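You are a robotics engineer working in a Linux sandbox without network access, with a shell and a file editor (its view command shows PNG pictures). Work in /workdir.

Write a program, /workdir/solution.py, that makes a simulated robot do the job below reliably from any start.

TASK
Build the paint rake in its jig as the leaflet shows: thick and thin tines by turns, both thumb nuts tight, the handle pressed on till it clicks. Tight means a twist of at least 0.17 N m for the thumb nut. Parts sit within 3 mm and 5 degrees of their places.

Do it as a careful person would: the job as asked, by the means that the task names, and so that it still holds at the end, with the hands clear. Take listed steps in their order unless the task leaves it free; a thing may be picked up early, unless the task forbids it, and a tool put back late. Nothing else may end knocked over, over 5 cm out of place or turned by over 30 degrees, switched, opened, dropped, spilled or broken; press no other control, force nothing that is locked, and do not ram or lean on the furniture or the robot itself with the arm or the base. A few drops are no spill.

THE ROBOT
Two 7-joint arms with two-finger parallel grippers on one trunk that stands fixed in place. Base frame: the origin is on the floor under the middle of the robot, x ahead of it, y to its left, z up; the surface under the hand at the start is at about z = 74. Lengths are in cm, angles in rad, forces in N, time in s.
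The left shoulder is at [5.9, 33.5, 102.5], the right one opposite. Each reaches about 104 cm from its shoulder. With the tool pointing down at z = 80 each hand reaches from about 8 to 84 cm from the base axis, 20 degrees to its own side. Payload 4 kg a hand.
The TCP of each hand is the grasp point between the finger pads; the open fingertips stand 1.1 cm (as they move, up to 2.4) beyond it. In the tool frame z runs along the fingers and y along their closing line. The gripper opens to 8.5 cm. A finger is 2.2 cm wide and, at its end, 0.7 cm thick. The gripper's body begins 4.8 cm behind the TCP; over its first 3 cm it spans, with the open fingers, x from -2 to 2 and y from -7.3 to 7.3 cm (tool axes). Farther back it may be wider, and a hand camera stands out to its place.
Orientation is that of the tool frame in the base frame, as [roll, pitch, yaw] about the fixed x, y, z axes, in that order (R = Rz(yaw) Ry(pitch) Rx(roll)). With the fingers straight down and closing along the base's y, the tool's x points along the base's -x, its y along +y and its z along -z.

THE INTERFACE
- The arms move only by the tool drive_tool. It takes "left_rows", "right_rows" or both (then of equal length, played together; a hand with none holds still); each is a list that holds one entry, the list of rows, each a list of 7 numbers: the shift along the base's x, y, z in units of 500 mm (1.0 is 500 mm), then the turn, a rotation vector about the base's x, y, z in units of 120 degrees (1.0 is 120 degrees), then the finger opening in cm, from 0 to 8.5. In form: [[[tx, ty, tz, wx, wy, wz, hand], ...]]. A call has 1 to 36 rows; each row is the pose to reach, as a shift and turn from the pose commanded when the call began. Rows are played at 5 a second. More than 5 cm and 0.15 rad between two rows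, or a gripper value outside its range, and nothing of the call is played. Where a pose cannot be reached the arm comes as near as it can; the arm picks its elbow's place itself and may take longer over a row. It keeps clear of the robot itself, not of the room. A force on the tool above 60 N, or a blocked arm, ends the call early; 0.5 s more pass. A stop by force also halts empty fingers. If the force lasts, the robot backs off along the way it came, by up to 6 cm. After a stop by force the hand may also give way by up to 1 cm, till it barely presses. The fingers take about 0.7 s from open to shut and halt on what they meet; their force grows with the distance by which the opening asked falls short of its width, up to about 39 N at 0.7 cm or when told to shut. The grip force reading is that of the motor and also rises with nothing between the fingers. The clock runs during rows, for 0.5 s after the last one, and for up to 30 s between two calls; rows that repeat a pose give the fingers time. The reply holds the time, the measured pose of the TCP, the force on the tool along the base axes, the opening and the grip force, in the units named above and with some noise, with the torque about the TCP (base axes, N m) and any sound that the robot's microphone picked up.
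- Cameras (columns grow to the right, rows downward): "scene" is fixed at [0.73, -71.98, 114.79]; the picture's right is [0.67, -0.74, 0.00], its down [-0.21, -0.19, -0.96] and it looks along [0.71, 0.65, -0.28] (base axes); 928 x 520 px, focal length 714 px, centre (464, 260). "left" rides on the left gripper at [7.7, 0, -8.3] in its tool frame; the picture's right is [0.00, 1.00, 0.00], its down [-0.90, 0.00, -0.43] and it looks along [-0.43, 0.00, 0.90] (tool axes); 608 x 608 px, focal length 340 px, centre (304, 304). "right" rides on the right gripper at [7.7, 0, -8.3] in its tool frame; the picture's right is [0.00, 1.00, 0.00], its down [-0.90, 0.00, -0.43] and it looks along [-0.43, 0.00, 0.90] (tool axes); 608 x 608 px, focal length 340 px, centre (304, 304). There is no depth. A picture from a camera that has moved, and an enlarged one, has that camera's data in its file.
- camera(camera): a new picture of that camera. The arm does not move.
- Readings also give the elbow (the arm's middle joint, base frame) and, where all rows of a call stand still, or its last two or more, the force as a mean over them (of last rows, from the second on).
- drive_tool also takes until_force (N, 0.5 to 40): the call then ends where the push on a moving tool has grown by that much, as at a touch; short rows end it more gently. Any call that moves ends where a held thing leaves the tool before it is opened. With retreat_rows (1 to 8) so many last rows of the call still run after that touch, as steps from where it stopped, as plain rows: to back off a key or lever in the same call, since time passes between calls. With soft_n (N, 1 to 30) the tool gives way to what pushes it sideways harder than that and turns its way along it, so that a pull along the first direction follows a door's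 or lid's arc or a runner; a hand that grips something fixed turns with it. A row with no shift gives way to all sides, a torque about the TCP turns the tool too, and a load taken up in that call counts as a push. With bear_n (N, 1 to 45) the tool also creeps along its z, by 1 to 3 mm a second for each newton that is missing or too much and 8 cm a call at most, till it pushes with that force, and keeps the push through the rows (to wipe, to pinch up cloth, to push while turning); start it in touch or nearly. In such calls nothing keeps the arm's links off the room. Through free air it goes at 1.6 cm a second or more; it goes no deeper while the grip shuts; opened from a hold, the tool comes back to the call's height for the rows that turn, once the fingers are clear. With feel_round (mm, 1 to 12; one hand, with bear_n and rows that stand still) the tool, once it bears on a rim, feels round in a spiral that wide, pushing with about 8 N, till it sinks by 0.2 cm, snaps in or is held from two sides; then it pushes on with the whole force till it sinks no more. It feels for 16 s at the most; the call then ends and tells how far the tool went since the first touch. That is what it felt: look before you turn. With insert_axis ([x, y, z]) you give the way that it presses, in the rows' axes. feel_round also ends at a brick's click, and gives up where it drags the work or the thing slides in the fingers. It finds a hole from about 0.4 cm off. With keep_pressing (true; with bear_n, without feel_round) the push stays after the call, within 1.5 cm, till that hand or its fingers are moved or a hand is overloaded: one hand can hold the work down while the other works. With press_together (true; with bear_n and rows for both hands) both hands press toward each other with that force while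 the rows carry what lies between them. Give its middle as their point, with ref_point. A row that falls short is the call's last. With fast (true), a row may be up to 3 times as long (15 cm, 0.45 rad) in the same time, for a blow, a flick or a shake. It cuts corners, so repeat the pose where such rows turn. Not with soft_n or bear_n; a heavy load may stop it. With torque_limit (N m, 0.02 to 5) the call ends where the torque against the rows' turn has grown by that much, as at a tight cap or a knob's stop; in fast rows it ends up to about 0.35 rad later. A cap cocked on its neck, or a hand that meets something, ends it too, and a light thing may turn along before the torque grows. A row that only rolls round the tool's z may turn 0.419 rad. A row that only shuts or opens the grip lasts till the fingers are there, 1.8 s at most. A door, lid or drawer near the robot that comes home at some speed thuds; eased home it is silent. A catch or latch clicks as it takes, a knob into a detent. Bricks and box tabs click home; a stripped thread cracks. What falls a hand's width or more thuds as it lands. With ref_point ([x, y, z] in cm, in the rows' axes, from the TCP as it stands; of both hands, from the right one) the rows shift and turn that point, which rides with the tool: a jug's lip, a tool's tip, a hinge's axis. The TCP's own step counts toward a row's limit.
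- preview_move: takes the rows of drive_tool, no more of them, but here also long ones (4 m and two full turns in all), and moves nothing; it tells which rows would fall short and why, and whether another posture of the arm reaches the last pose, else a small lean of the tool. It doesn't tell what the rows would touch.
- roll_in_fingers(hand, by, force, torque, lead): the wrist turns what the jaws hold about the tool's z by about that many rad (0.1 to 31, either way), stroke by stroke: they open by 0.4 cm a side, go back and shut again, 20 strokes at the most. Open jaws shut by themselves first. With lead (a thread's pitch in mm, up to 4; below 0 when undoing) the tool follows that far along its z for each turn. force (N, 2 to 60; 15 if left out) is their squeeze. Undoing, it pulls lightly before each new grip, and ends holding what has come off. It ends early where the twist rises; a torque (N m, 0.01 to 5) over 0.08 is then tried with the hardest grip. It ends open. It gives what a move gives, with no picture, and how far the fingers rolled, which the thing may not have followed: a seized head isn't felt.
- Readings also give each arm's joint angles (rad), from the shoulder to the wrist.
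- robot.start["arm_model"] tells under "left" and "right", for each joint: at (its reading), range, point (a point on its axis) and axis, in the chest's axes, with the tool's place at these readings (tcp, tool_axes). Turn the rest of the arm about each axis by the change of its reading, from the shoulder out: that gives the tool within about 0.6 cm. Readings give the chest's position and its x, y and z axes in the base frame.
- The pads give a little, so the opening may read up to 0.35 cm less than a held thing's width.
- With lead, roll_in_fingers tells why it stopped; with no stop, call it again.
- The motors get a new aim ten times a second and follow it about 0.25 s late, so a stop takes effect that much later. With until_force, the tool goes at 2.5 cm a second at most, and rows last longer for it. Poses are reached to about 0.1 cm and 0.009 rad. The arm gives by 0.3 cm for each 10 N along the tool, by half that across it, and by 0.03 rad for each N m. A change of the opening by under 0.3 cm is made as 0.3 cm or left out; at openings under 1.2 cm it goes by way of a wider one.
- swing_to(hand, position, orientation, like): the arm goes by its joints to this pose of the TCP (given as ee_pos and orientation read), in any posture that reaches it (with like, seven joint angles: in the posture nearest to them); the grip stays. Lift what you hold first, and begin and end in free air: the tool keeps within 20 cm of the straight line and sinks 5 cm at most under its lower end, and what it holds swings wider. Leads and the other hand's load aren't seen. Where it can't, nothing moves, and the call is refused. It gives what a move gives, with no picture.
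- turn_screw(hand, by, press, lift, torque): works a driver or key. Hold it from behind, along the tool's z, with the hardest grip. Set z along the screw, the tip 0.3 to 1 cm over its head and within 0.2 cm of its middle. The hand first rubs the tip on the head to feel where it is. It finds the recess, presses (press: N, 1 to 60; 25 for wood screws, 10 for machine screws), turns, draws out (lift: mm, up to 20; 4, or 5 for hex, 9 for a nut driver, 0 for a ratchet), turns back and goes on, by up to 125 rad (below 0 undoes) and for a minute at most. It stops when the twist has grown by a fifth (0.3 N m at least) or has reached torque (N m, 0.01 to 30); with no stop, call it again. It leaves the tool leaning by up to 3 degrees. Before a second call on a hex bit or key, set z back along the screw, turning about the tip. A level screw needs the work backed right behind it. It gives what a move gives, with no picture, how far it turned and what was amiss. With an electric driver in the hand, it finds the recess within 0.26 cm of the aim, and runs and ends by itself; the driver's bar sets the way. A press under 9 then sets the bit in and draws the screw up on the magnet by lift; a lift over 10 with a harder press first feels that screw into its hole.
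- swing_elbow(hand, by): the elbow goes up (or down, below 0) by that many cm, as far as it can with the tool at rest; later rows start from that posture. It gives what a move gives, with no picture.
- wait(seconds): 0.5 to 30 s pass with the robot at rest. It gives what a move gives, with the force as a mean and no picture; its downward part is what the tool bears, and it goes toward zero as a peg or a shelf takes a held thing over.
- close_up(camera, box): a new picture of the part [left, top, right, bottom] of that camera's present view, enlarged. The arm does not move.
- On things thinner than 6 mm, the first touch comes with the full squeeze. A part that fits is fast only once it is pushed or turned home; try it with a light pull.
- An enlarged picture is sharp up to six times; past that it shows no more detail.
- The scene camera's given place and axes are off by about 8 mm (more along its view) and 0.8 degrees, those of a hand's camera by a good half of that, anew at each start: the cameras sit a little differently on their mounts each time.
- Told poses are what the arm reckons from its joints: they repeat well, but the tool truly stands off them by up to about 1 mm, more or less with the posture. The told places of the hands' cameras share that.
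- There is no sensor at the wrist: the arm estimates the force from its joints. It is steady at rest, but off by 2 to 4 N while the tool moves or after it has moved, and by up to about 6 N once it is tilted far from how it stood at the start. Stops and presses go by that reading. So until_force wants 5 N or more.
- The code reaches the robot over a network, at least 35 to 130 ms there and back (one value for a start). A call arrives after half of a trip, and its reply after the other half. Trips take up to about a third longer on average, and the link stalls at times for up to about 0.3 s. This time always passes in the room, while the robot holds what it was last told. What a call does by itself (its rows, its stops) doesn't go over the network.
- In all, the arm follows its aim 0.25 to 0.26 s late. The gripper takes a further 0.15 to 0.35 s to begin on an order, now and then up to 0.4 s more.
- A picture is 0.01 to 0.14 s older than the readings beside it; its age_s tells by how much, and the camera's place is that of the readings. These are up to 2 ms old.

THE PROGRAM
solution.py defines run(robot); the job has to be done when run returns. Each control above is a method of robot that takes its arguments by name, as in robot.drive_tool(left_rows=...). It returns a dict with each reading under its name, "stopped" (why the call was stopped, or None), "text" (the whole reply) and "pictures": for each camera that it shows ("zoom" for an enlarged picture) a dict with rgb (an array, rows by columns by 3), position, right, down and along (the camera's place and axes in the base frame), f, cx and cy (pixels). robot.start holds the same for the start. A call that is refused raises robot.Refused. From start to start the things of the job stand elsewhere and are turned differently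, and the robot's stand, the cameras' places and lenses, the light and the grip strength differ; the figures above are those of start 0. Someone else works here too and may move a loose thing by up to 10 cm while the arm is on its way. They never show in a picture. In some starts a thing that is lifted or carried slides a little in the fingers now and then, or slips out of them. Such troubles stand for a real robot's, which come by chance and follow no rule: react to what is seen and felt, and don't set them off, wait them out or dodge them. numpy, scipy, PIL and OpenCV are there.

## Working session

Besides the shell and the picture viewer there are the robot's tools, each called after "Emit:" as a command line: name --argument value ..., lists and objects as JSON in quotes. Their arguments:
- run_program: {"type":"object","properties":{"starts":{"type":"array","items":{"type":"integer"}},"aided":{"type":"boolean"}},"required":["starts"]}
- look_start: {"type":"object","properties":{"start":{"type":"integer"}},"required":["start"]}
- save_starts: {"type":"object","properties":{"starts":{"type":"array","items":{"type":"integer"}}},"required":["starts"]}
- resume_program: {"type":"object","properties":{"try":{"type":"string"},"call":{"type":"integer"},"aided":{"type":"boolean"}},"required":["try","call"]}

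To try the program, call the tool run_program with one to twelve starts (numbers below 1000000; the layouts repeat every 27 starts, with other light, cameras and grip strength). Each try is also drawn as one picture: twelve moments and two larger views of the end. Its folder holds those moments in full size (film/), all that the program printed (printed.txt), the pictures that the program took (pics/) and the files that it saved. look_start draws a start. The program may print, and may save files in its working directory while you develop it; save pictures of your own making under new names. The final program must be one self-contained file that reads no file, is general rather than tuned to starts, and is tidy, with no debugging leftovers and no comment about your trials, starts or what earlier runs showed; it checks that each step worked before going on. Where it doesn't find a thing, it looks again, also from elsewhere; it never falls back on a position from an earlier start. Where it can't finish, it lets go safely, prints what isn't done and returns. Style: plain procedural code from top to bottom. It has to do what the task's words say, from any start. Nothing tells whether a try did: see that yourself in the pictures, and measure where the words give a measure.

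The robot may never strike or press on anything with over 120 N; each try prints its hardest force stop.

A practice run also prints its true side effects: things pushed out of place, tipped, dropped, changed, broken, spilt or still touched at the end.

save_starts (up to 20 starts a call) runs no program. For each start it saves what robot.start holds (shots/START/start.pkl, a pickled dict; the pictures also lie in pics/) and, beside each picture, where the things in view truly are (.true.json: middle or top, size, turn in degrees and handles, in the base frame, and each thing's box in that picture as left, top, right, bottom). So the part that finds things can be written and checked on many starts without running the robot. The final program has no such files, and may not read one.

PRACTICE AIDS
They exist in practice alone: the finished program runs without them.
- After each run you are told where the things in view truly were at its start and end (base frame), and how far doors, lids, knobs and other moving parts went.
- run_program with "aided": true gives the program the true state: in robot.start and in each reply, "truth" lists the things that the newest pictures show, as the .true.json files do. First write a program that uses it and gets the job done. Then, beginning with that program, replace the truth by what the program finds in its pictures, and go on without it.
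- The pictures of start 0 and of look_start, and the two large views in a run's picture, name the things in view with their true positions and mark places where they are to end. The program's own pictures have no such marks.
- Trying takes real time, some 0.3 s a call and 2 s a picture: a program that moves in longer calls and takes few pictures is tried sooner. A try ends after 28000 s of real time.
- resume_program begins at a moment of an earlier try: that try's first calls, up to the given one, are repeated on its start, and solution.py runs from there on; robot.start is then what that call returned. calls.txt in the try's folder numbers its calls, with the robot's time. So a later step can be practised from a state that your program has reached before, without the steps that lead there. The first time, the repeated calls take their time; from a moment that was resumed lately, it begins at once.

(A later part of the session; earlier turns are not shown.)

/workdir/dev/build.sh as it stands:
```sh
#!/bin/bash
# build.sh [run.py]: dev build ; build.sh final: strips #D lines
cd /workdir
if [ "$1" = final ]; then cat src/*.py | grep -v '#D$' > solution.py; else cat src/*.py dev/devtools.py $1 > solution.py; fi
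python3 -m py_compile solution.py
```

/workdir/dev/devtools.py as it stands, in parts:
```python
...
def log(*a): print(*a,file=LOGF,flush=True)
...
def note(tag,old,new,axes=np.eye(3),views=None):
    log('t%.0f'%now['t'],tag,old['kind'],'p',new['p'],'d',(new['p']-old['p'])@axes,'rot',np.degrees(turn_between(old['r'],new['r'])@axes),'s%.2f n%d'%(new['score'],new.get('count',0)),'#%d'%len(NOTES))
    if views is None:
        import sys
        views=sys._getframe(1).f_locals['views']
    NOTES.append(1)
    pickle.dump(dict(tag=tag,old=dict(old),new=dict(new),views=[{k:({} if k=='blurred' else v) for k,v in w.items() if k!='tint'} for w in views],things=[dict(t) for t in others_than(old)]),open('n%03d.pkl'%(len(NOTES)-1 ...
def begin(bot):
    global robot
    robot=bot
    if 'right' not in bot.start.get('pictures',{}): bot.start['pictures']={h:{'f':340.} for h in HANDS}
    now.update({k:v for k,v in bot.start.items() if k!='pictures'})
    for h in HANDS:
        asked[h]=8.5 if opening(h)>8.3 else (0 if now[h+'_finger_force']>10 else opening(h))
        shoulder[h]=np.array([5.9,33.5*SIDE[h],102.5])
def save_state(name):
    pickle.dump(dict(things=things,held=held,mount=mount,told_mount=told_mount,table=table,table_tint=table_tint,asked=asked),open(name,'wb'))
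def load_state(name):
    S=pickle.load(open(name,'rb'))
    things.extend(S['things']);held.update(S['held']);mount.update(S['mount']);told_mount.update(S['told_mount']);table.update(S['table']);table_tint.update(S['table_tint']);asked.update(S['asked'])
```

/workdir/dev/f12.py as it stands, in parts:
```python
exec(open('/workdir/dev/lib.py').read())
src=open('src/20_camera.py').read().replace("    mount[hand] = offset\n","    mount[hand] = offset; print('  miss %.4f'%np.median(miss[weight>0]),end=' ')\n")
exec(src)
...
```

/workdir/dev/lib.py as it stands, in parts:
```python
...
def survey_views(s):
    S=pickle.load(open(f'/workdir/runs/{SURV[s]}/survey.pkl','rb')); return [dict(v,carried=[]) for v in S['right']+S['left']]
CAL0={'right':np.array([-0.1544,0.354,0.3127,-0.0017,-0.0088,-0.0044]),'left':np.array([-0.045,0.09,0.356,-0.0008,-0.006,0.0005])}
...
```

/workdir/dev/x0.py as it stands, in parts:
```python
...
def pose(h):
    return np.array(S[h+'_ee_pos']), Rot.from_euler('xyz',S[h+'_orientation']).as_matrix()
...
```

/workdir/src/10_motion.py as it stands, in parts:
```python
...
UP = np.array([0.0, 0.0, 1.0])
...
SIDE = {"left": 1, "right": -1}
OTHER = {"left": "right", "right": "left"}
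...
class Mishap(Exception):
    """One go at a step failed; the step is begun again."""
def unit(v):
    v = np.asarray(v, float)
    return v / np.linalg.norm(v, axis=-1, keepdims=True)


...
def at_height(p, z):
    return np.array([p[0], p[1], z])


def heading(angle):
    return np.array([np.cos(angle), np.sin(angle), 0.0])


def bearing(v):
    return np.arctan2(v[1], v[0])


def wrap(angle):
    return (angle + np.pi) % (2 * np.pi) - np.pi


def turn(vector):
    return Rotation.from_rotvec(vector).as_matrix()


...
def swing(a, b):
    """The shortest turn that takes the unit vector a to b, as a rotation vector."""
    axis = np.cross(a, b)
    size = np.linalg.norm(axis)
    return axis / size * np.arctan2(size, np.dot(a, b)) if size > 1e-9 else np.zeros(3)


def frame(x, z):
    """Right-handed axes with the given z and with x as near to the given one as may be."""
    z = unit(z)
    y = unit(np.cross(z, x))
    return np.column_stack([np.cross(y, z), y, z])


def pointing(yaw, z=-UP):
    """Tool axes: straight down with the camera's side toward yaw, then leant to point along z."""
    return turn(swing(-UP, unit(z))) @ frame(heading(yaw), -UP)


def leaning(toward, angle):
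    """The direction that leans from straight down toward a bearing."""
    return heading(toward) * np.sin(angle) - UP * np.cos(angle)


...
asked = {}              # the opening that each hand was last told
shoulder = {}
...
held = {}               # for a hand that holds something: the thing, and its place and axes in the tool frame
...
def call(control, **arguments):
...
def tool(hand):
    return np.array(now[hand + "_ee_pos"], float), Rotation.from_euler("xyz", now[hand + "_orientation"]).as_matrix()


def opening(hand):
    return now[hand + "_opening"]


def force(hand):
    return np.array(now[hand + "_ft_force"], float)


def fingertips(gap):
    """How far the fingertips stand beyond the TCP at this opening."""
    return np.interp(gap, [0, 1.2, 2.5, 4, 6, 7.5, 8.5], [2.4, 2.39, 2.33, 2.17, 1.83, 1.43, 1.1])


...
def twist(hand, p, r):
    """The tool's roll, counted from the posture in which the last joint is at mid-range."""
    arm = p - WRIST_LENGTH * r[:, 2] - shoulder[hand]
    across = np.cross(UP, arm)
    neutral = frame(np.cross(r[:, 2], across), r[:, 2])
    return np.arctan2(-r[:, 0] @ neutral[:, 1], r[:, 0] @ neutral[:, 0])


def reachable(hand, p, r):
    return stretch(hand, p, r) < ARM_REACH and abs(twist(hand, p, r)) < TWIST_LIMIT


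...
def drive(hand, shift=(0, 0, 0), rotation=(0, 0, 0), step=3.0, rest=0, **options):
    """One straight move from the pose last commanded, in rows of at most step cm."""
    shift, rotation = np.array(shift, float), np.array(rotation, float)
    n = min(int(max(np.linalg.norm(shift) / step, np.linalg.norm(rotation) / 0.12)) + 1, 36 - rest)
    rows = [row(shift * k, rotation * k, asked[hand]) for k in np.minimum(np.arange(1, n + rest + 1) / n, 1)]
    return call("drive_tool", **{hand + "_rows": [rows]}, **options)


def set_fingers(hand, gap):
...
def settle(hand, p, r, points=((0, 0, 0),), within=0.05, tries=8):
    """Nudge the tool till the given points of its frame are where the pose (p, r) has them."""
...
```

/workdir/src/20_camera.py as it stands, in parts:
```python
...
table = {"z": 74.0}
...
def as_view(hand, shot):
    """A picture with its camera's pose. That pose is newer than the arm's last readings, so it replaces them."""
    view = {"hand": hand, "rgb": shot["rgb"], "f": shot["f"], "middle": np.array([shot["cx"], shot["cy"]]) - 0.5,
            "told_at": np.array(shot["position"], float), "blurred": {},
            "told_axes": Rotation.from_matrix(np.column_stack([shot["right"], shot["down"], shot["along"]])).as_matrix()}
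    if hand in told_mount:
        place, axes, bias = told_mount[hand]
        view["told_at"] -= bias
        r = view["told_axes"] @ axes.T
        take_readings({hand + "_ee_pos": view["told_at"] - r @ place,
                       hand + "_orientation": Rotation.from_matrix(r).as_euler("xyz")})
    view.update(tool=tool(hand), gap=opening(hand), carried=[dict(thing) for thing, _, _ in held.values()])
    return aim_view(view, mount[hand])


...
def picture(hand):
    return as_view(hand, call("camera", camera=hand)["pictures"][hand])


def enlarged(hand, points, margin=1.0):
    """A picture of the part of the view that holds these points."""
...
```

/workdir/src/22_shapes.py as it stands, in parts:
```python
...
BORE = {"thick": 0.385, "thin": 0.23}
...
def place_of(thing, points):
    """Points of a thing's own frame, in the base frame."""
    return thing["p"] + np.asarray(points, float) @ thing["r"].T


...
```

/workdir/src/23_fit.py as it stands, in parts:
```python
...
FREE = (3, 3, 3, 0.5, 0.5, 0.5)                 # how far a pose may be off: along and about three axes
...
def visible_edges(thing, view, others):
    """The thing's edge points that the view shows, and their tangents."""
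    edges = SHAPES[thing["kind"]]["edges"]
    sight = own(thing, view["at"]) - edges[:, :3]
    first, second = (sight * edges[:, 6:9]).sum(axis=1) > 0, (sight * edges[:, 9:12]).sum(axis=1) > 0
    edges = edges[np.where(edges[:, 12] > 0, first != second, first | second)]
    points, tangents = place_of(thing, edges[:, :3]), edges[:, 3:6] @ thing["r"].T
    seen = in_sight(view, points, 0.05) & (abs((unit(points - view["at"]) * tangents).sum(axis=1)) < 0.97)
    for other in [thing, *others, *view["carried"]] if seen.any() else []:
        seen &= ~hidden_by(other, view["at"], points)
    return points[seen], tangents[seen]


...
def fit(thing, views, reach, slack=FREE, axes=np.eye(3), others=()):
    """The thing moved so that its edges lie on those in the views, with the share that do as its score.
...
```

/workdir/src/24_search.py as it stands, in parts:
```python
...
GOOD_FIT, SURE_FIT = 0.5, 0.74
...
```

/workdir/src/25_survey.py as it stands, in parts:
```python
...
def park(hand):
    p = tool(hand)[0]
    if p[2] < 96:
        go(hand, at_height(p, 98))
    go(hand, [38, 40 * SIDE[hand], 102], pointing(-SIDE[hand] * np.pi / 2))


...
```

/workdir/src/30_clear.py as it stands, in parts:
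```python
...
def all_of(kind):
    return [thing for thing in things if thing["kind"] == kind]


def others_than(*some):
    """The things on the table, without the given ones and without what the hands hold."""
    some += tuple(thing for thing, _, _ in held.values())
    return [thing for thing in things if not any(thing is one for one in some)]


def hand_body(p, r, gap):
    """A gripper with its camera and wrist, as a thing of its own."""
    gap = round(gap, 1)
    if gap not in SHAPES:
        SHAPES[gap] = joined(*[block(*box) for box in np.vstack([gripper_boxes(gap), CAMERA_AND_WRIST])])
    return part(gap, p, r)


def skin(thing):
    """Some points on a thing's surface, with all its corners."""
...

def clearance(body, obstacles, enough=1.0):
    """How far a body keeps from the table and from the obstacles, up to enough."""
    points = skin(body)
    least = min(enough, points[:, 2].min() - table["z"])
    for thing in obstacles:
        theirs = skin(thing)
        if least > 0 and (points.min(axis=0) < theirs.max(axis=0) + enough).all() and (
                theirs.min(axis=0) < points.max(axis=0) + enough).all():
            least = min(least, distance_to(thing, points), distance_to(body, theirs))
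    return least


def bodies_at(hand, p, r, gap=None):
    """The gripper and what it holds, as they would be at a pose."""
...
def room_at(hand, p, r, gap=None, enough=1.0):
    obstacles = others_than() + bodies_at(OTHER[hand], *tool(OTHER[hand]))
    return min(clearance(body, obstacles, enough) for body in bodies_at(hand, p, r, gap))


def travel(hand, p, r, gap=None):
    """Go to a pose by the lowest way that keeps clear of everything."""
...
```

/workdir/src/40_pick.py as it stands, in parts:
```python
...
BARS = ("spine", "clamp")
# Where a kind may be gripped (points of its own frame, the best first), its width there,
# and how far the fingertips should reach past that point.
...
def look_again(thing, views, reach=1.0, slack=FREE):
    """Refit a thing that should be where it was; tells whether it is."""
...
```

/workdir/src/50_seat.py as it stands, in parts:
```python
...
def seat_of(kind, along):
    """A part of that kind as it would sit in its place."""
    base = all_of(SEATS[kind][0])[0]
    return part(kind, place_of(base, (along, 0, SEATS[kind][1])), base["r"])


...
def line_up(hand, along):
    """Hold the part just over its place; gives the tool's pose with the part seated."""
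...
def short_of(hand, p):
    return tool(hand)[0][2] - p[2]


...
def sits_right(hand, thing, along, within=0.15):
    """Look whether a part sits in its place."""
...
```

```bash
cd /workdir; cat runs/014_start1/log.txt | grep -v -E '^(left_|chest|right_(joint|elbow))' | cut -c1-600
```

```text
t357 look nut p [ 66.35 -13.9   75.  ] d [0.07 0.05 0.11] rot [-0.19  0.58 -0.04] s0.86 n104 #0
t358 look nut p [ 66.34 -13.91  74.96] d [-0.01 -0.01 -0.04] rot [-0.11  0.43 -0.13] s0.86 n208 #1
  call drive_tool {'until_force': 8} t 361.2 right [ 66.34 -13.94  77.53] F [1.2 0.  0.6] op 4.06  []
t364 hold nut p [ 66.38 -13.84  77.97] d [0.03 0.02 0.01] rot [-0.18 -0.12  0.  ] s0.86 n95 #2
t367 look spine p [55.79 -0.73 79.82] d [0.03 0.   0.  ] rot [-0.01  0.03  0.02] s0.80 n35 #3
t368 look spine p [55.79 -0.73 79.79] d [ 0.   -0.   -0.03] rot [-0.11 -0.17  0.17] s0.84 n86 #4
t370 hold nut p [46.07 -3.82 84.8 ] d [ 0.  0. -0.] rot [-0.14  0.04 -0.  ] s0.84 n94 #5
settled 0.009
  call drive_tool {'until_force': 6} t 372.3 right [45.92 -3.82 86.44] F [-0.8 -2.1  4.3] op 2.5  []
short 0.6998802875797026 [-0.8 -2.1  4.3] t: 372.3
right_ee_pos: [45.92, -3.82, 86.44]
right_orientation: [3.129, -0.016, 0.304]
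right_ft_force: [-0.8, -2.1, 4.3]
right_moment: [0.43, 0.09, 0.01]
right_opening: 2.5
right_finger_force: 30.3
right joints allow a turn about the tool's z of: [3.665, -4.363]
  call roll_in_fingers {'hand': 'right', 'by': 6.28, 'force': 15, 'torque': 0.22, 'lead': 1.0} t 395.6 right [45.91 -3.83 86.37] F [ 0.2 -0.3 -1.1] op 3.81  ['fingers rolled: 6.283', 'strokes: 3']
t: 395.6
right_ee_pos: [45.91, -3.83, 86.37]
right_orientation: [-3.131, 0.019, -2.833]
right_ft_force: [0.2, -0.3, -1.1]
right_mean force: [0.69, -0.35, -0.8]
right_moment: [0.04, 0.09, -0.06]
right_opening: 3.81
right_finger_force: 0.2
fingers rolled: 6.283
strokes: 3
short 0.6298802875797094 [-0.05 -0.02  0.63]
t396 look nut p [45.92 -3.85 83.68] d [-0.1  -0.04 -0.2 ] rot [ 0.22 -0.24 -0.01] s0.84 n103 #6
nut over seat 0.5092903119795551
  call roll_in_fingers {'hand': 'right', 'by': 6.28, 'force': 15, 'torque': 0.22, 'lead': 1.0} t 428.2 right [45.95 -3.82 86.3 ] F [-0.4 -2.   0. ] op 3.81  ['fingers rolled: 6.283', 'strokes: 3']
t: 428.2
right_ee_pos: [45.95, -3.82, 86.3]
right_orientation: [-3.124, 0.021, -2.829]
right_ft_force: [-0.4, -2.0, 0.0]
right_mean force: [-0.44, -1.8, 0.0]
right_moment: [0.26, 0.03, -0.12]
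right_opening: 3.81
right_finger_force: 0.1
fingers rolled: 6.283
strokes: 3
short 0.559880287579702 [-0.01 -0.01  0.56]
t428 look nut p [45.91 -3.86 83.62] d [-0.02 -0.01 -0.06] rot [ 0.05  0.36 -0.01] s0.85 n102 #7
nut over seat 0.4530827760711418
  call roll_in_fingers {'hand': 'right', 'by': 6.28, 'force': 15, 'torque': 0.22, 'lead': 1.0} t 460.9 right [45.87 -3.79 86.17] F [-0.7  0.1  0.6] op 3.81  ['fingers rolled: 6.283', 'strokes: 3']
t: 460.9
right_ee_pos: [45.87, -3.79, 86.17]
right_orientation: [-3.117, 0.021, -2.826]
right_ft_force: [-0.7, 0.1, 0.6]
right_mean force: [-0.69, 0.04, 0.47]
right_moment: [0.04, -0.01, -0.11]
right_opening: 3.81
right_finger_force: 0.1
fingers rolled: 6.283
strokes: 3
short 0.42988028757970653 [-0.09  0.02  0.43]
t461 look nut p [45.86 -3.85 83.52] d [-0.04  0.01 -0.1 ] rot [-0.04  0.06 -0.  ] s0.85 n102 #8
nut over seat 0.35570089679529815
```

```bash
cd /workdir; tail -5 runs/014_start1/calls.txt | cut -c1-200; cat > dev/r2.py <<'EOF'
def run(bot):
    begin(bot); load_state('/workdir/runs/012_start1/state.pkl')
    hand='right'; nut=all_of('nut')[0]; asked[hand]=opening(hand)
    seat=seat_of('nut',-10.2); nut.update(p=seat['p']+UP*.35,r=seat['r'])
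    for k in range(3):
        rep=call('roll_in_fingers',hand=hand,by=31,force=15,torque=0.22,lead=1.0)
        log({k:v for k,v in rep.items() if k not in('text','pictures') and not k.startswith(('left','chest'))})
        asked[hand]=opening(hand)
        v=enlarged(hand,skin(nut),2)
        look_again(nut,[v],0.8,(0.1,0.1,0.7,0.03,0.03,0.03))
        log('nut over seat',nut['p'][2]-seat_of('nut',-10.2)['p'][2])
    save_state('state.pkl')
EOF
dev/build.sh dev/r2.py
```

```text
338 395.7 s close_up
339 428.2 s roll_in_fingers
340 428.3 s close_up
341 460.9 s roll_in_fingers
342 461.0 s close_up
```

Emit:
resume_program --try "014_start1" --call 342

```text
start 1: the program ran to its end; ended at 623 s after 6 calls; force stops 0; side effects: none; picture: runs/015_start1/film.png
truly, at the start (base frame, cm): rake jig middle [55.8, -0.8, 77.3], turned 17.0 degrees; rake spine middle [55.3, -23.1, 77.1], turned 102.0 degrees; thick tine middle [57.5, 26.4, 77.6], turned -90.0 degrees; thin tine middle [62.5, 39.6, 77.6], turned -90.0 degrees; thick tine middle [57.5, 39.6, 77.6], turned -90.0 degrees; thin tine middle [62.5, 30.8, 77.6], turned -90.0 degrees; thick tine middle [62.5, 35.2, 77.6], turned -90.0 degrees; thin tine middle [57.5, 30.8, 77.6], turned -90.0 degrees; thick tine middle [57.5, 35.2, 77.6], turned -90.0 degrees; clamp bar middle [61.1, -26.8, 76.1], turned -86.0 degrees; thumb nut middle [66.4, -14.0, 75.5], turned 169.0 degrees; thumb nut middle [71.7, -24.6, 75.5], turned 132.0 degrees; rake handle middle [72.0, -35.8, 76.3], turned -33.0 degrees; parts board middle [60.5, 33.0, 76.5], turned -90.0 degrees; parts board middle [62.8, -26.6, 74.4], turned -86.0 degrees
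truly, at the end (base frame, cm): rake jig middle [55.8, -0.8, 77.3], turned 17.0 degrees; rake spine middle [55.7, -0.8, 82.0], turned 17.0 degrees; thick tine middle [48.9, -2.9, 79.7], turned -28.0 degrees; thin tine middle [55.8, -0.8, 79.7], turned -28.0 degrees; thick tine middle [53.5, -1.5, 79.7], turned -33.0 degrees; thin tine middle [51.1, -2.2, 79.7], turned -30.0 degrees; thick tine middle [62.6, 1.3, 79.7], turned -28.0 degrees; thin tine middle [60.4, 0.6, 79.7], turned -26.0 degrees; thick tine middle [58.1, -0.1, 79.7], turned -28.0 degrees; clamp bar middle [55.6, -0.8, 84.0], turned -163.0 degrees; thumb nut middle [46.0, -3.8, 83.7], turned 162.0 degrees; thumb nut middle [71.7, -24.6, 75.5], turned 132.0 degrees; rake handle middle [72.2, -35.5, 76.2], turned 51.0 degrees; parts board middle [62.8, -26.6, 74.4], turned -86.0 degrees; parts board middle [60.5, 33.0, 76.5], turned -90.0 degrees; paint-stained t-shirt middle [66.0, 58.5, 79.4], its own corners (two of the hem, then the upper outer ends) [[68.1, 67.9, 74.2], [67.7, 64.2, 74.1], [58.2, 68.4, 76.1], [64.4, 68.0, 74.2]], the middle of its top edge [66.1, 53.6, 83.9], 12% lying open
```

```bash
cd /workdir; cat runs/015_start1/log.txt | grep -v -E '^(left_|chest|right_(joint|elbow))' | cut -c1-900
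```

```text
  call roll_in_fingers {'hand': 'right', 'by': 31, 'force': 15, 'torque': 0.22, 'lead': 1.0} t 521.0 right [45.82 -3.84 85.99] F [0.6 0.1 0. ] op 3.81  ['fingers rolled: 12.741', 'strokes: 5']
{'stopped': None, 't': 521.0, 'right_ee_pos': [45.82, -3.84, 85.99], 'right_orientation': [-3.113, 0.018, -3.009], 'right_ft_force': [0.6, 0.1, 0.0], 'right_mean force': [0.81, -0.08, -0.36], 'right_moment': [0.01, 0.27, -0.06], 'right_opening': 3.81, 'right_finger_force': 0.1, 'right_joint angles': [1.215, 0.798, 0.969, 1.639, -0.693, 1.082, -3.065], 'right_elbow': [17.4, -4.69, 131.49], 'fingers rolled': 12.741, 'strokes': 5}
t521 look nut p [45.91 -3.88 83.25] d [-0.11 -0.11 -0.31] rot [ 0.39 -0.31 -0.01] s0.85 n103 #0
nut over seat 0.04331734043685742
  call roll_in_fingers {'hand': 'right', 'by': 31, 'force': 15, 'torque': 0.22, 'lead': 1.0} t 610.1 right [45.9  -3.75 85.78] F [-0.6 -0.2  0.3] op 3.81  ['fingers rolled: 10.35', 'strokes: 8']
{'stopped': None, 't': 610.1, 'right_ee_pos': [45.9, -3.75, 85.78], 'right_orientation': [-3.133, -0.025, -1.145], 'right_ft_force': [-0.6, -0.2, 0.3], 'right_mean force': [-0.53, 0.09, 0.44], 'right_moment': [0.08, 0.05, -0.08], 'right_opening': 3.81, 'right_finger_force': 0.0, 'right_joint angles': [0.883, 0.648, 0.375, 1.627, -0.251, 0.911, -1.567], 'right_elbow': [22.71, -13.59, 135.9], 'fingers rolled': 10.35, 'strokes': 8}
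t610 look nut p [45.95 -3.86 83.19] d [ 0.04  0.02 -0.06] rot [-0.28  0.34 -0.  ] s0.84 n104 #1
nut over seat -0.016847216233472295
  call roll_in_fingers {'hand': 'right', 'by': 31, 'force': 15, 'torque': 0.22, 'lead': 1.0} t 623.1 right [45.89 -3.76 85.77] F [-0.1 -0.4  0.9] op 3.65 the twist at the wrist rose to the torque asked for ['fingers rolled: 0.384', 'strokes: 2', 'stopped: the twist at the wrist rose to the torque asked for']
{'stopped': 'the twist at the wrist rose to the torque asked for', 't': 623.1, 'right_ee_pos': [45.89, -3.76, 85.77], 'right_orientation': [-3.126, -0.021, -1.66], 'right_ft_force': [-0.1, -0.4, 0.9], 'right_mean force': [-0.07, -0.64, 0.82], 'right_moment': [0.1, 0.0, 0.05], 'right_opening': 3.65, 'right_finger_force': 0.0, 'right_joint angles': [0.965, 0.672, 0.513, 1.623, -0.353, 0.944, -1.997], 'right_elbow': [21.6, -11.59, 135.21], 'fingers rolled': 0.384, 'strokes': 2}
t623 look nut p [45.9  -3.86 83.14] d [-0.05  0.01 -0.05] rot [-0.02 -0.05  0.  ] s0.85 n104 #2
nut over seat -0.06895783403180644
```

```bash
cd /workdir
python3 - <<'EOF'
import pickle
S=pickle.load(open('/workdir/shots/0/start.pkl','rb'))
for j in S['arm_model']['right']['joints'] if 'joints' in S['arm_model']['right'] else S['arm_model']['right'].items(): print(j)
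EOF
python3 - <<'EOF'
s=open('/workdir/src/40_pick.py').read()
head=s[:s.index('# Where a kind may')]
new=head+'''# Where a kind is gripped for mounting (points of its own frame, the best first), its width there,
# and how far the fingertips should reach past that point.
GRIPS = {
    "spine": ([(u, 0, 0.7) for u in (0, 2, -2, 4, -4, 6, -6)], 2.6, 0.5),
    "clamp": ([(u, 0, 0.5) for u in (0, 2, -2, 4, -4, 6, -6)], 2.6, 0.32),
    "nut": ([(0, 0, 0.6)], 2.45, 0.35),
    "thick": ([(0, 0, 0.5)], 1.2, 0.3),
    "thin": ([(0, 0, 0.5)], 1.2, 0.3),
    "handle": ([(0, 0, 5.8)], 2.7, 1.0),
}
# The same for a part that lies on its side.
SIDE_GRIPS = {
    "spine": ([(u, 0, 0.7) for u in (4, -4, 6, -6, 2, -2)], 1.4, 0.8),
    "clamp": ([(u, 0, 0.5) for u in (4, -4, 6, -6, 2, -2)], 1.0, 0.8),
    "nut": ([(0, 0, 0.6)], 2.45, 0.5),
    "thick": ([(0, 0, -1.6)], 0.72, 0.3),
    "thin": ([(0, 0, -1.6)], 0.41, 0.3),
    "handle": ([(0, 0, 1.1)], 2.8, 1.0),
}
HELD_FIRM = (0.08, 0.1, 0.05, 0.02, 0.03, 0.02)
HELD_LOOSE = (0.7, 0.2, 0.7, 0.1, 0.3, 0.1)


def slant_of(thing, r):
    """The angle by which a tool with these axes is off from straight above the thing's top."""
    return np.arccos(np.clip(-r[:, 2] @ thing["r"][:, 2], -1, 1))


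def ready_to_mount(thing, r):
    return slant_of(thing, r) < (0.07 if thing["kind"] == "nut" else 0.35)


def ways_in(hand, thing):
    """Directions from which the fingers may come at a thing."""
    if OTHER[hand] in held:
        return [-thing["r"][:, 2]]
    faces = np.vstack([thing["r"].T, -thing["r"].T])[[1, 2, 4, 5] if thing["kind"] in BARS else [2, 5]]
    outward = bearing(thing["p"] - shoulder[hand])
    leans = [leaning(outward + side, lean) for lean in (0.15, 0.3, 0.45) for side in (0, 0.7, -0.7, 1.6, -1.6)]
    return [way for way in faces if way[2] < -0.7] + [-UP] + leans


def grip_choices(hand, thing):
    """Ways to grip a thing where it is, as (cost, place, axes, width), the cheapest first."""
    kind = thing["kind"]
    axis = thing["r"][:, 0 if kind in BARS else 2]
    choices = []
    for z in ways_in(hand, thing):
        end_on = abs(z @ axis) > 0.99
        for x in [thing["r"] @ heading(k * np.pi / 8) for k in range(16)] if end_on else (axis, -axis):
            r = frame(x, z)
            across = abs(r[:, 1] @ thing["r"])
            from_side = across[2] > across[1] if kind in BARS else slant_of(thing, r) > 0.9
            points, width, past = (SIDE_GRIPS if from_side else GRIPS)[kind]
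            askew = np.arccos(min(across.max(), 1)) if kind in BARS else 0
            span = width + 2.4 * np.sin(askew)
            cost = 3 * np.arccos(-z[2]) + 6 * askew + 3 * (not ready_to_mount(thing, r)) + 0.3 * x[1] * SIDE[hand]
            for rank, point in enumerate(points):
                for short in (0, 0.2, 0.4):
                    p = place_of(thing, point) + z * (past - short - fingertips(span))
                    if short <= past + 0.05 and reachable(hand, p, r) and reachable(hand, p - 6 * z, r):
                        choices.append((cost + 0.2 * rank + 4 * short + 0.15 * twist(hand, p, r) ** 2, p, r, span))
    return sorted(choices, key=lambda choice: choice[0])


def best_grip(hand, thing, obstacles):
    """The cheapest grip with room for the fingers, as (cost, place, axes, width, opening), or None."""
    best = None
    for cost, p, r, width in grip_choices(hand, thing)[:400]:
        if best and cost > best[0]:
            break
        if clearance(hand_body(p, r, width), obstacles) < 0.1:
            continue
        for spare in (1.6, 0.9, 0.5):
            room = clearance(hand_body(p - 0.4 * r[:, 2], r, width + spare), obstacles, 0.5)
            worth = cost + 6 * (0.5 - room) + 0.5 / spare
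            if room > 0.1 and (not best or worth < best[0]):
                best = worth, p, r, width, width + spare
    return best


def look_again(thing, views, reach=1.0, slack=FREE):
    """Refit a thing that should be where it was; tells whether it is."""
    found = fit(thing, views, reach, slack, others=others_than(thing))
    note('look',thing,found) #D
    if found["score"] > GOOD_FIT:
        thing.update(found)
    return found["score"] > GOOD_FIT


def take_hold(hand, thing):
    p, r = tool(hand)
    held[hand] = thing, (thing["p"] - p) @ r, r.T @ thing["r"]


def check_hold(hand):
    """Measure how the held thing sits in the fingers; gives the picture.

    One picture tells distance poorly, so the last measure counts strongly unless the thing has slid."""
    thing = held[hand][0]
    view = enlarged(hand, skin(thing), 0.8)
    bare = dict(view, moving=view["moving"][:1])
    firm = fit(thing, [bare], 0.3, HELD_FIRM, tool(hand)[1])
    slid = fit(thing, [bare], 1.2, HELD_LOOSE, tool(hand)[1])
    note('hold',thing,firm,tool(hand)[1],[bare]) #D
    moved = np.linalg.norm(firm["p"] - thing["p"]) > 0.15 or slid["score"] > firm["score"] + 0.04
    if moved: note('hold',thing,slid,tool(hand)[1],[bare]) #D
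    found = slid if moved and slid["score"] > firm["score"] - 0.04 else firm
    if found["score"] < GOOD_FIT:
        raise Mishap("the %s is not seen in the fingers" % thing["kind"])
    thing.update(found)
    take_hold(hand, thing)
    return dict(view, moving=bare["moving"] + [dict(thing)])


def grasp(hand, thing):
    """Come up to a thing, which the other hand may be holding, and shut the fingers on it."""
    def plan():
        return best_grip(hand, thing, others_than(thing) + [hand_body(*tool(OTHER[hand]), opening(OTHER[hand]))])

    views = []
    for back in (7.0, 3.0):
        grip = plan()
        if grip is None:
            raise Mishap("no room to grip the %s" % thing["kind"])
        _, p, r, width, gap = grip
        travel(hand, p - back * r[:, 2], r, gap)
        views.append(enlarged(hand, skin(thing), 1.5))
        if not look_again(thing, views, 0.8, (0.5, 0.5, 0.15, 0.05, 0.05, 0.1)):
            raise Mishap("the %s is not where it was" % thing["kind"])
        if OTHER[hand] in held:
            take_hold(OTHER[hand], thing)
    _, p, r, width, gap = plan() or grip
    travel(hand, p - 3 * r[:, 2], r, gap)
    settle(hand, p - 2 * r[:, 2], r, [(0, 0, 2)], 0.06, 3)
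    stopped = drive(hand, 2 * r[:, 2], until_force=8)["stopped"]
    if stopped and (p - tool(hand)[0]) @ r[:, 2] > 0.35:
        drive(hand, -3 * r[:, 2])
        raise Mishap("the fingers met something beside the %s" % thing["kind"])
    settle(hand, p, r, [(0, 0, 2)], 0.06, 0 if stopped else 2)
    if abs(set_fingers(hand, 0) - width) > min(0.7, width / 2):
        set_fingers(hand, gap)
        drive(hand, -3 * r[:, 2])
        raise Mishap("the fingers missed the %s" % thing["kind"])
    take_hold(hand, thing)


def pick(hand, thing):
    grasp(hand, thing)
    drive(hand, 5.0 * UP if thing["kind"] in BORE else 3.0 * UP)
    check_hold(hand)


def let_go(hand, spare=1.2, back=3.0):
    held.pop(hand, None)
    set_fingers(hand, min(opening(hand) + spare, 8.5))
    drive(hand, -back * tool(hand)[1][:, 2])


def put_down(hand):
    """Set the held thing on a free spot that both hands reach, as upright as the gripper allows."""
    thing, grip_p, grip_r = held[hand]
    turns = []
    for yaw in np.arange(0, 2 * np.pi, np.pi / 6):
        for share in (1, 0.85, 0.7, 0.55, 0.4, 0):
            r = turn(share * swing(pointing(yaw) @ grip_r[:, 2], UP)) @ pointing(yaw)
            gripper, load = bodies_at(hand, -r @ grip_p, r, opening(hand) + 1)
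            height = max(0.2 - skin(gripper)[:, 2].min(), -skin(load)[:, 2].min())
            fall = height + skin(load)[:, 2].min()
            turns.append((np.arccos(min(load["r"][2, 2], 1)) + 2 * fall + 0.03 * wrap(yaw) ** 2, height, r))
    spots_near = sorted(((x, y) for x in range(36, 49, 4) for y in range(-24, 25, 4)),
                        key=lambda spot: np.hypot(spot[0] - 44, spot[1] - 16 * SIDE[hand]))
    for _, height, r in sorted(turns, key=lambda choice: choice[0])[:16]:
        for spot in spots_near:
            p = at_height(spot, table["z"] + height) - r @ grip_p
            if reachable(hand, p, r) and all(clearance(body, others_than(), 3, floor=False) >= 3
                                             for body in bodies_at(hand, p, r)):
                travel(hand, p + 2 * UP, r)
                check_hold(hand)
                drive(hand, -2 * UP, step=0.4, until_force=6)
                let_go(hand, 1.0, 4.0)
                thing["r"] = turn(swing(thing["r"][:, 2], UP)) @ thing["r"]
                thing["p"] = at_height(thing["p"], table["z"])
                return
    raise Mishap("no free spot for the %s" % thing["kind"])


def meeting_poses(giver):
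    """Poses that hold the thing out with its top toward the other hand, the handiest first."""
    _, grip_p, grip_r = held[giver]
    apart = unit(UP + grip_r[:, 2])
    poses = []
    for height in (85, 90, 96, 103):
        for aside in (0, 0.35, -0.35, 0.7, -0.7):
            for roll in np.arange(0, 2 * np.pi, np.pi / 8):
                toward = heading(aside - SIDE[giver] * np.pi / 2)
                r = frame(UP, toward) @ turn(UP * roll) @ frame([1, 1, 0], apart).T
                p = np.array([42, 0, height]) - r @ grip_p
                downward = r @ (UP - grip_r[:, 2]) @ [0.2, 0, -1]
                if reachable(giver, p, r) and r[2, 2] < 0.1:
                    poses.append((0.05 * height + abs(aside) - 3 * downward + 0.15 * twist(giver, p, r) ** 2, p, r))
    return [pose[1:] for pose in sorted(poses, key=lambda pose: pose[0])]


def hand_over(giver):
    """Pass the held thing to the other hand, which takes it by its top."""
    taker = OTHER[giver]
    park(taker)
    for p, r in meeting_poses(giver)[:120]:
        gripper, load = bodies_at(giver, p, r)
        if room_at(giver, p, r, enough=3) >= 3:
            grip = best_grip(taker, load, others_than() + [gripper])
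            if grip and clearance(hand_body(*grip[1:3], grip[4]), others_than(), 3) >= 3:
                break
    else:
        raise Mishap("no way to hand the %s over" % held[giver][0]["kind"])
    travel(giver, p, r)
    check_hold(giver)
    grasp(taker, held[giver][0])
    let_go(giver, 1.5, 7.0)
    park(giver)
    check_hold(taker)
'''
open('/workdir/src/40_pick.py','w').write(new)
def sub(f,a,b):
    f='/workdir/'+f; s=open(f).read(); assert a in s,(f,a); open(f,'w').write(s.replace(a,b))
sub('src/20_camera.py','view.update(tool=tool(hand), gap=opening(hand), carried=[dict(thing) for thing, _, _ in held.values()])',
'''view.update(tool=tool(hand), gap=opening(hand), moving=[hand_body(*tool(OTHER[hand]), opening(OTHER[hand]))])
    if hand in held:
        view["moving"].append(dict(held[hand][0]))''')
sub('src/23_fit.py','*view["carried"]','*view["moving"]')
sub('dev/lib.py','carried=[]','moving=[]')
sub('src/30_clear.py','''def clearance(body, obstacles, enough=1.0):
    """How far a body keeps from the table and from the obstacles, up to enough."""
    points = skin(body)
    least = min(enough, points[:, 2].min() - table["z"])''','''def clearance(body, obstacles, enough=1.0, floor=True):
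    """How far a body keeps from the obstacles and, with floor, from the table, up to enough."""
    points = skin(body)
    least = min(enough, points[:, 2].min() - table["z"]) if floor else enough''')
EOF
cat > dev/r2.py <<'EOF'
def run(bot):
    begin(bot); load_state('/workdir/runs/012_start1/state.pkl')
    h=all_of('handle')[0]
    pick('right',h)
    hand_over('right')
    hand='left'
    p,r=line_up(hand,0)
    save_state('state.pkl')
    rep=drive(hand,-UP*(short_of(hand,p)+0.1),step=0.2,until_force=6)
    log('short',short_of(hand,p),force(hand))
    enlarged(hand,skin(h),2)
    for f in (8,12,16,20):
        rep=drive(hand,-UP*(short_of(hand,p)+1),step=0.1,until_force=f)
        log('short',short_of(hand,p),force(hand))
        enlarged(hand,skin(h),2)
        if 'click' in rep['text']: break
    let_go(hand,1.5,5)
    log(sits_right(hand,h,0))
EOF
dev/build.sh dev/r2.py
```

```text
('at', [-0.55816, 0.57509, -1.23185, 1.50988, 0.54402, 1.44042, 2.44748])
('range', [[-3.05433, 3.05433], [-2.19911, 2.19911], [-3.05433, 3.05433], [0.03491, 2.53073], [-3.05433, 3.05433], [-2.04204, 2.04204], [-3.05433, 3.05433]])
('point', [[6.0, -33.0, -12.84], [5.72, -33.46, 0.0], [15.08, -40.06, 17.65], [24.47, -45.67, 35.63], [40.06, -32.02, 33.26], [48.13, -25.3, 31.89], [48.13, -25.28, 15.15]])
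('axis', [[0.0, 0.0, 1.0], [0.5296, 0.8482, 0.0], [-0.4614, 0.2881, -0.8391], [-0.4952, 0.7012, 0.513], [-0.7628, -0.6335, 0.1294], [-0.6389, 0.7693, -0.0003], [-0.0007, -0.0002, 1.0]])
('slides', [False, False, False, False, False, False, False])
('tcp', [48.14, -25.28, 0.94])
('tool_axes', [[-1.0, 0.001, -0.0007], [0.001, 1.0, 0.0002], [0.0007, 0.0002, -1.0]])
```

Emit:
resume_program --try "012_start1" --call 315

```text
start 1: the program ran to its end; ended at 416 s after 57 calls; force stops 0; side effects: none; picture: runs/016_start1/film.png
truly, at the start (base frame, cm): rake jig middle [55.8, -0.8, 77.3], turned 17.0 degrees; rake spine middle [55.3, -23.1, 77.1], turned 102.0 degrees; thick tine middle [57.5, 26.4, 77.6], turned -90.0 degrees; thin tine middle [62.5, 39.6, 77.6], turned -90.0 degrees; thick tine middle [57.5, 39.6, 77.6], turned -90.0 degrees; thin tine middle [62.5, 30.8, 77.6], turned -90.0 degrees; thick tine middle [62.5, 35.2, 77.6], turned -90.0 degrees; thin tine middle [57.5, 30.8, 77.6], turned -90.0 degrees; thick tine middle [57.5, 35.2, 77.6], turned -90.0 degrees; clamp bar middle [61.1, -26.8, 76.1], turned -86.0 degrees; thumb nut middle [66.4, -14.0, 75.5], turned 169.0 degrees; thumb nut middle [71.7, -24.6, 75.5], turned 132.0 degrees; rake handle middle [72.0, -35.8, 76.3], turned -33.0 degrees; parts board middle [60.5, 33.0, 76.5], turned -90.0 degrees; parts board middle [62.8, -26.6, 74.4], turned -86.0 degrees
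truly, at the end (base frame, cm): rake jig middle [55.8, -0.8, 77.3], turned 17.0 degrees; rake spine middle [55.8, -0.8, 82.0], turned 17.0 degrees; thick tine middle [48.9, -2.9, 79.7], turned -28.0 degrees; thick tine middle [53.6, -1.5, 79.7], turned -33.0 degrees; thin tine middle [51.3, -2.2, 79.7], turned -28.0 degrees; thick tine middle [62.7, 1.4, 79.7], turned -28.0 degrees; clamp bar middle [55.8, -0.8, 83.4], turned -163.0 degrees; thumb nut middle [66.4, -14.0, 75.5], turned 169.0 degrees; thumb nut middle [71.7, -24.6, 75.5], turned 132.0 degrees; rake handle middle [55.8, -0.8, 87.1], turned -91.0 degrees; parts board middle [62.8, -26.6, 74.4], turned -86.0 degrees; parts board middle [60.5, 33.0, 76.5], turned -90.0 degrees; leaflet middle [87.4, 6.0, 87.3], turned -95.0 degrees
```

```bash
cd /workdir; cat runs/016_start1/log.txt | cut -c1-400
```

```text
t358 look handle p [ 68.85 -33.29  76.26] d [ 0.22  0.33 -0.07] rot [-0.19 -0.63  0.11] s0.81 n109 #0
t359 look handle p [ 68.86 -33.29  76.21] d [ 0.01 -0.   -0.05] rot [-0.02 -0.31 -0.03] s0.88 n219 #1
  call drive_tool {'until_force': 8} t 362.6 right [ 69.8  -33.97  77.42] F [-0.4 -2.  -0.3] op 4.42  []
t367 hold handle p [ 68.82 -33.32  79.16] d [-0.03 -0.01  0.02] rot [-0.11  0.49  0.19] s0.84 n97 #2
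t376 hold handle p [42.03  0.05 85.03] d [-0.   -0.01  0.02] rot [-0.08  0.22 -0.03] s0.85 n94 #3
t379 look handle p [42.03  0.05 85.24] d [-0.02  0.01  0.23] rot [-0.63  0.02 -0.7 ] s0.81 n116 #4
t380 look handle p [42.03  0.05 85.23] d [ 0.01 -0.01  0.01] rot [ 0.09 -0.19 -0.29] s0.83 n230 #5
  call drive_tool {'until_force': 8} t 383.0 left [41.27  5.1  90.14] F [-0.7 -0.3 -0.8] op 4.29  []
t391 hold handle p [42.01  0.01 85.2 ] d [-0.   -0.01  0.02] rot [ 0.28 -0.32 -0.03] s0.83 n111 #6
t394 look clamp p [55.77 -0.8  82.16] d [ 0.04 -0.08  0.02] rot [0.03 0.01 0.15] s0.79 n57 #7
t395 look clamp p [55.73 -0.83 82.17] d [-0.04 -0.03  0.01] rot [-0.12  0.02 -0.29] s0.79 n128 #8
t396 hold handle p [55.71 -0.89 85.16] d [-0.01  0.    0.01] rot [-0.05  0.02 -0.02] s0.83 n111 #9
settled 0.03
  call drive_tool {'until_force': 6} t 401.1 left [55.75 -0.75 90.53] F [0.  1.4 3.8] op 2.69  []
short 0.22195309240176186 [0.  1.4 3.8]
  call drive_tool {'until_force': 8} t 403.2 left [55.85 -0.81 90.53] F [0.3 0.4 0.8] op 2.69 stopped in row 8 (left hand): the force on the tool changed  ["stopped in row 8 (left hand): the force on the tool changed by as much as was asked; the commanded pose now lies on the row's line, as far along as the tool got"]
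short 0.22195309240176186 [0.3 0.4 0.8]
  call drive_tool {'until_force': 12} t 406.2 left [55.82 -0.8  90.53] F [ 0.6  1.5 -0.3] op 2.69 stopped in row 12 (left hand): the force on the tool changed ["stopped in row 12 (left hand): the force on the tool changed by as much as was asked; the commanded pose now lies on the row's line, as far along as the tool got"]
short 0.22195309240176186 [ 0.6  1.5 -0.3]
  call drive_tool {'until_force': 16} t 409.7 left [55.81 -0.83 90.42] F [ 1.4 -1.   0.5] op 2.69 stopped in row 13 (left hand): the force on the tool changed ['heard: snap', "stopped in row 13 (left hand): the force on the tool changed by as much as was asked; the commanded pose now lies on the row's line, as far along as the tool got"]
short 0.11195309240176243 [ 1.4 -1.   0.5]
  call drive_tool {'until_force': 20} t 412.5 left [55.77 -0.79 90.4 ] F [ 0.   0.8 13.4] op 2.69  []
short 0.09195309240176641 [ 0.   0.8 13.4]
t416 look handle p [55.76 -0.84 83.17] d [ 0.03 -0.01 -0.  ] rot [ 0.05 -0.23  0.18] s0.77 n199 #10
True
```

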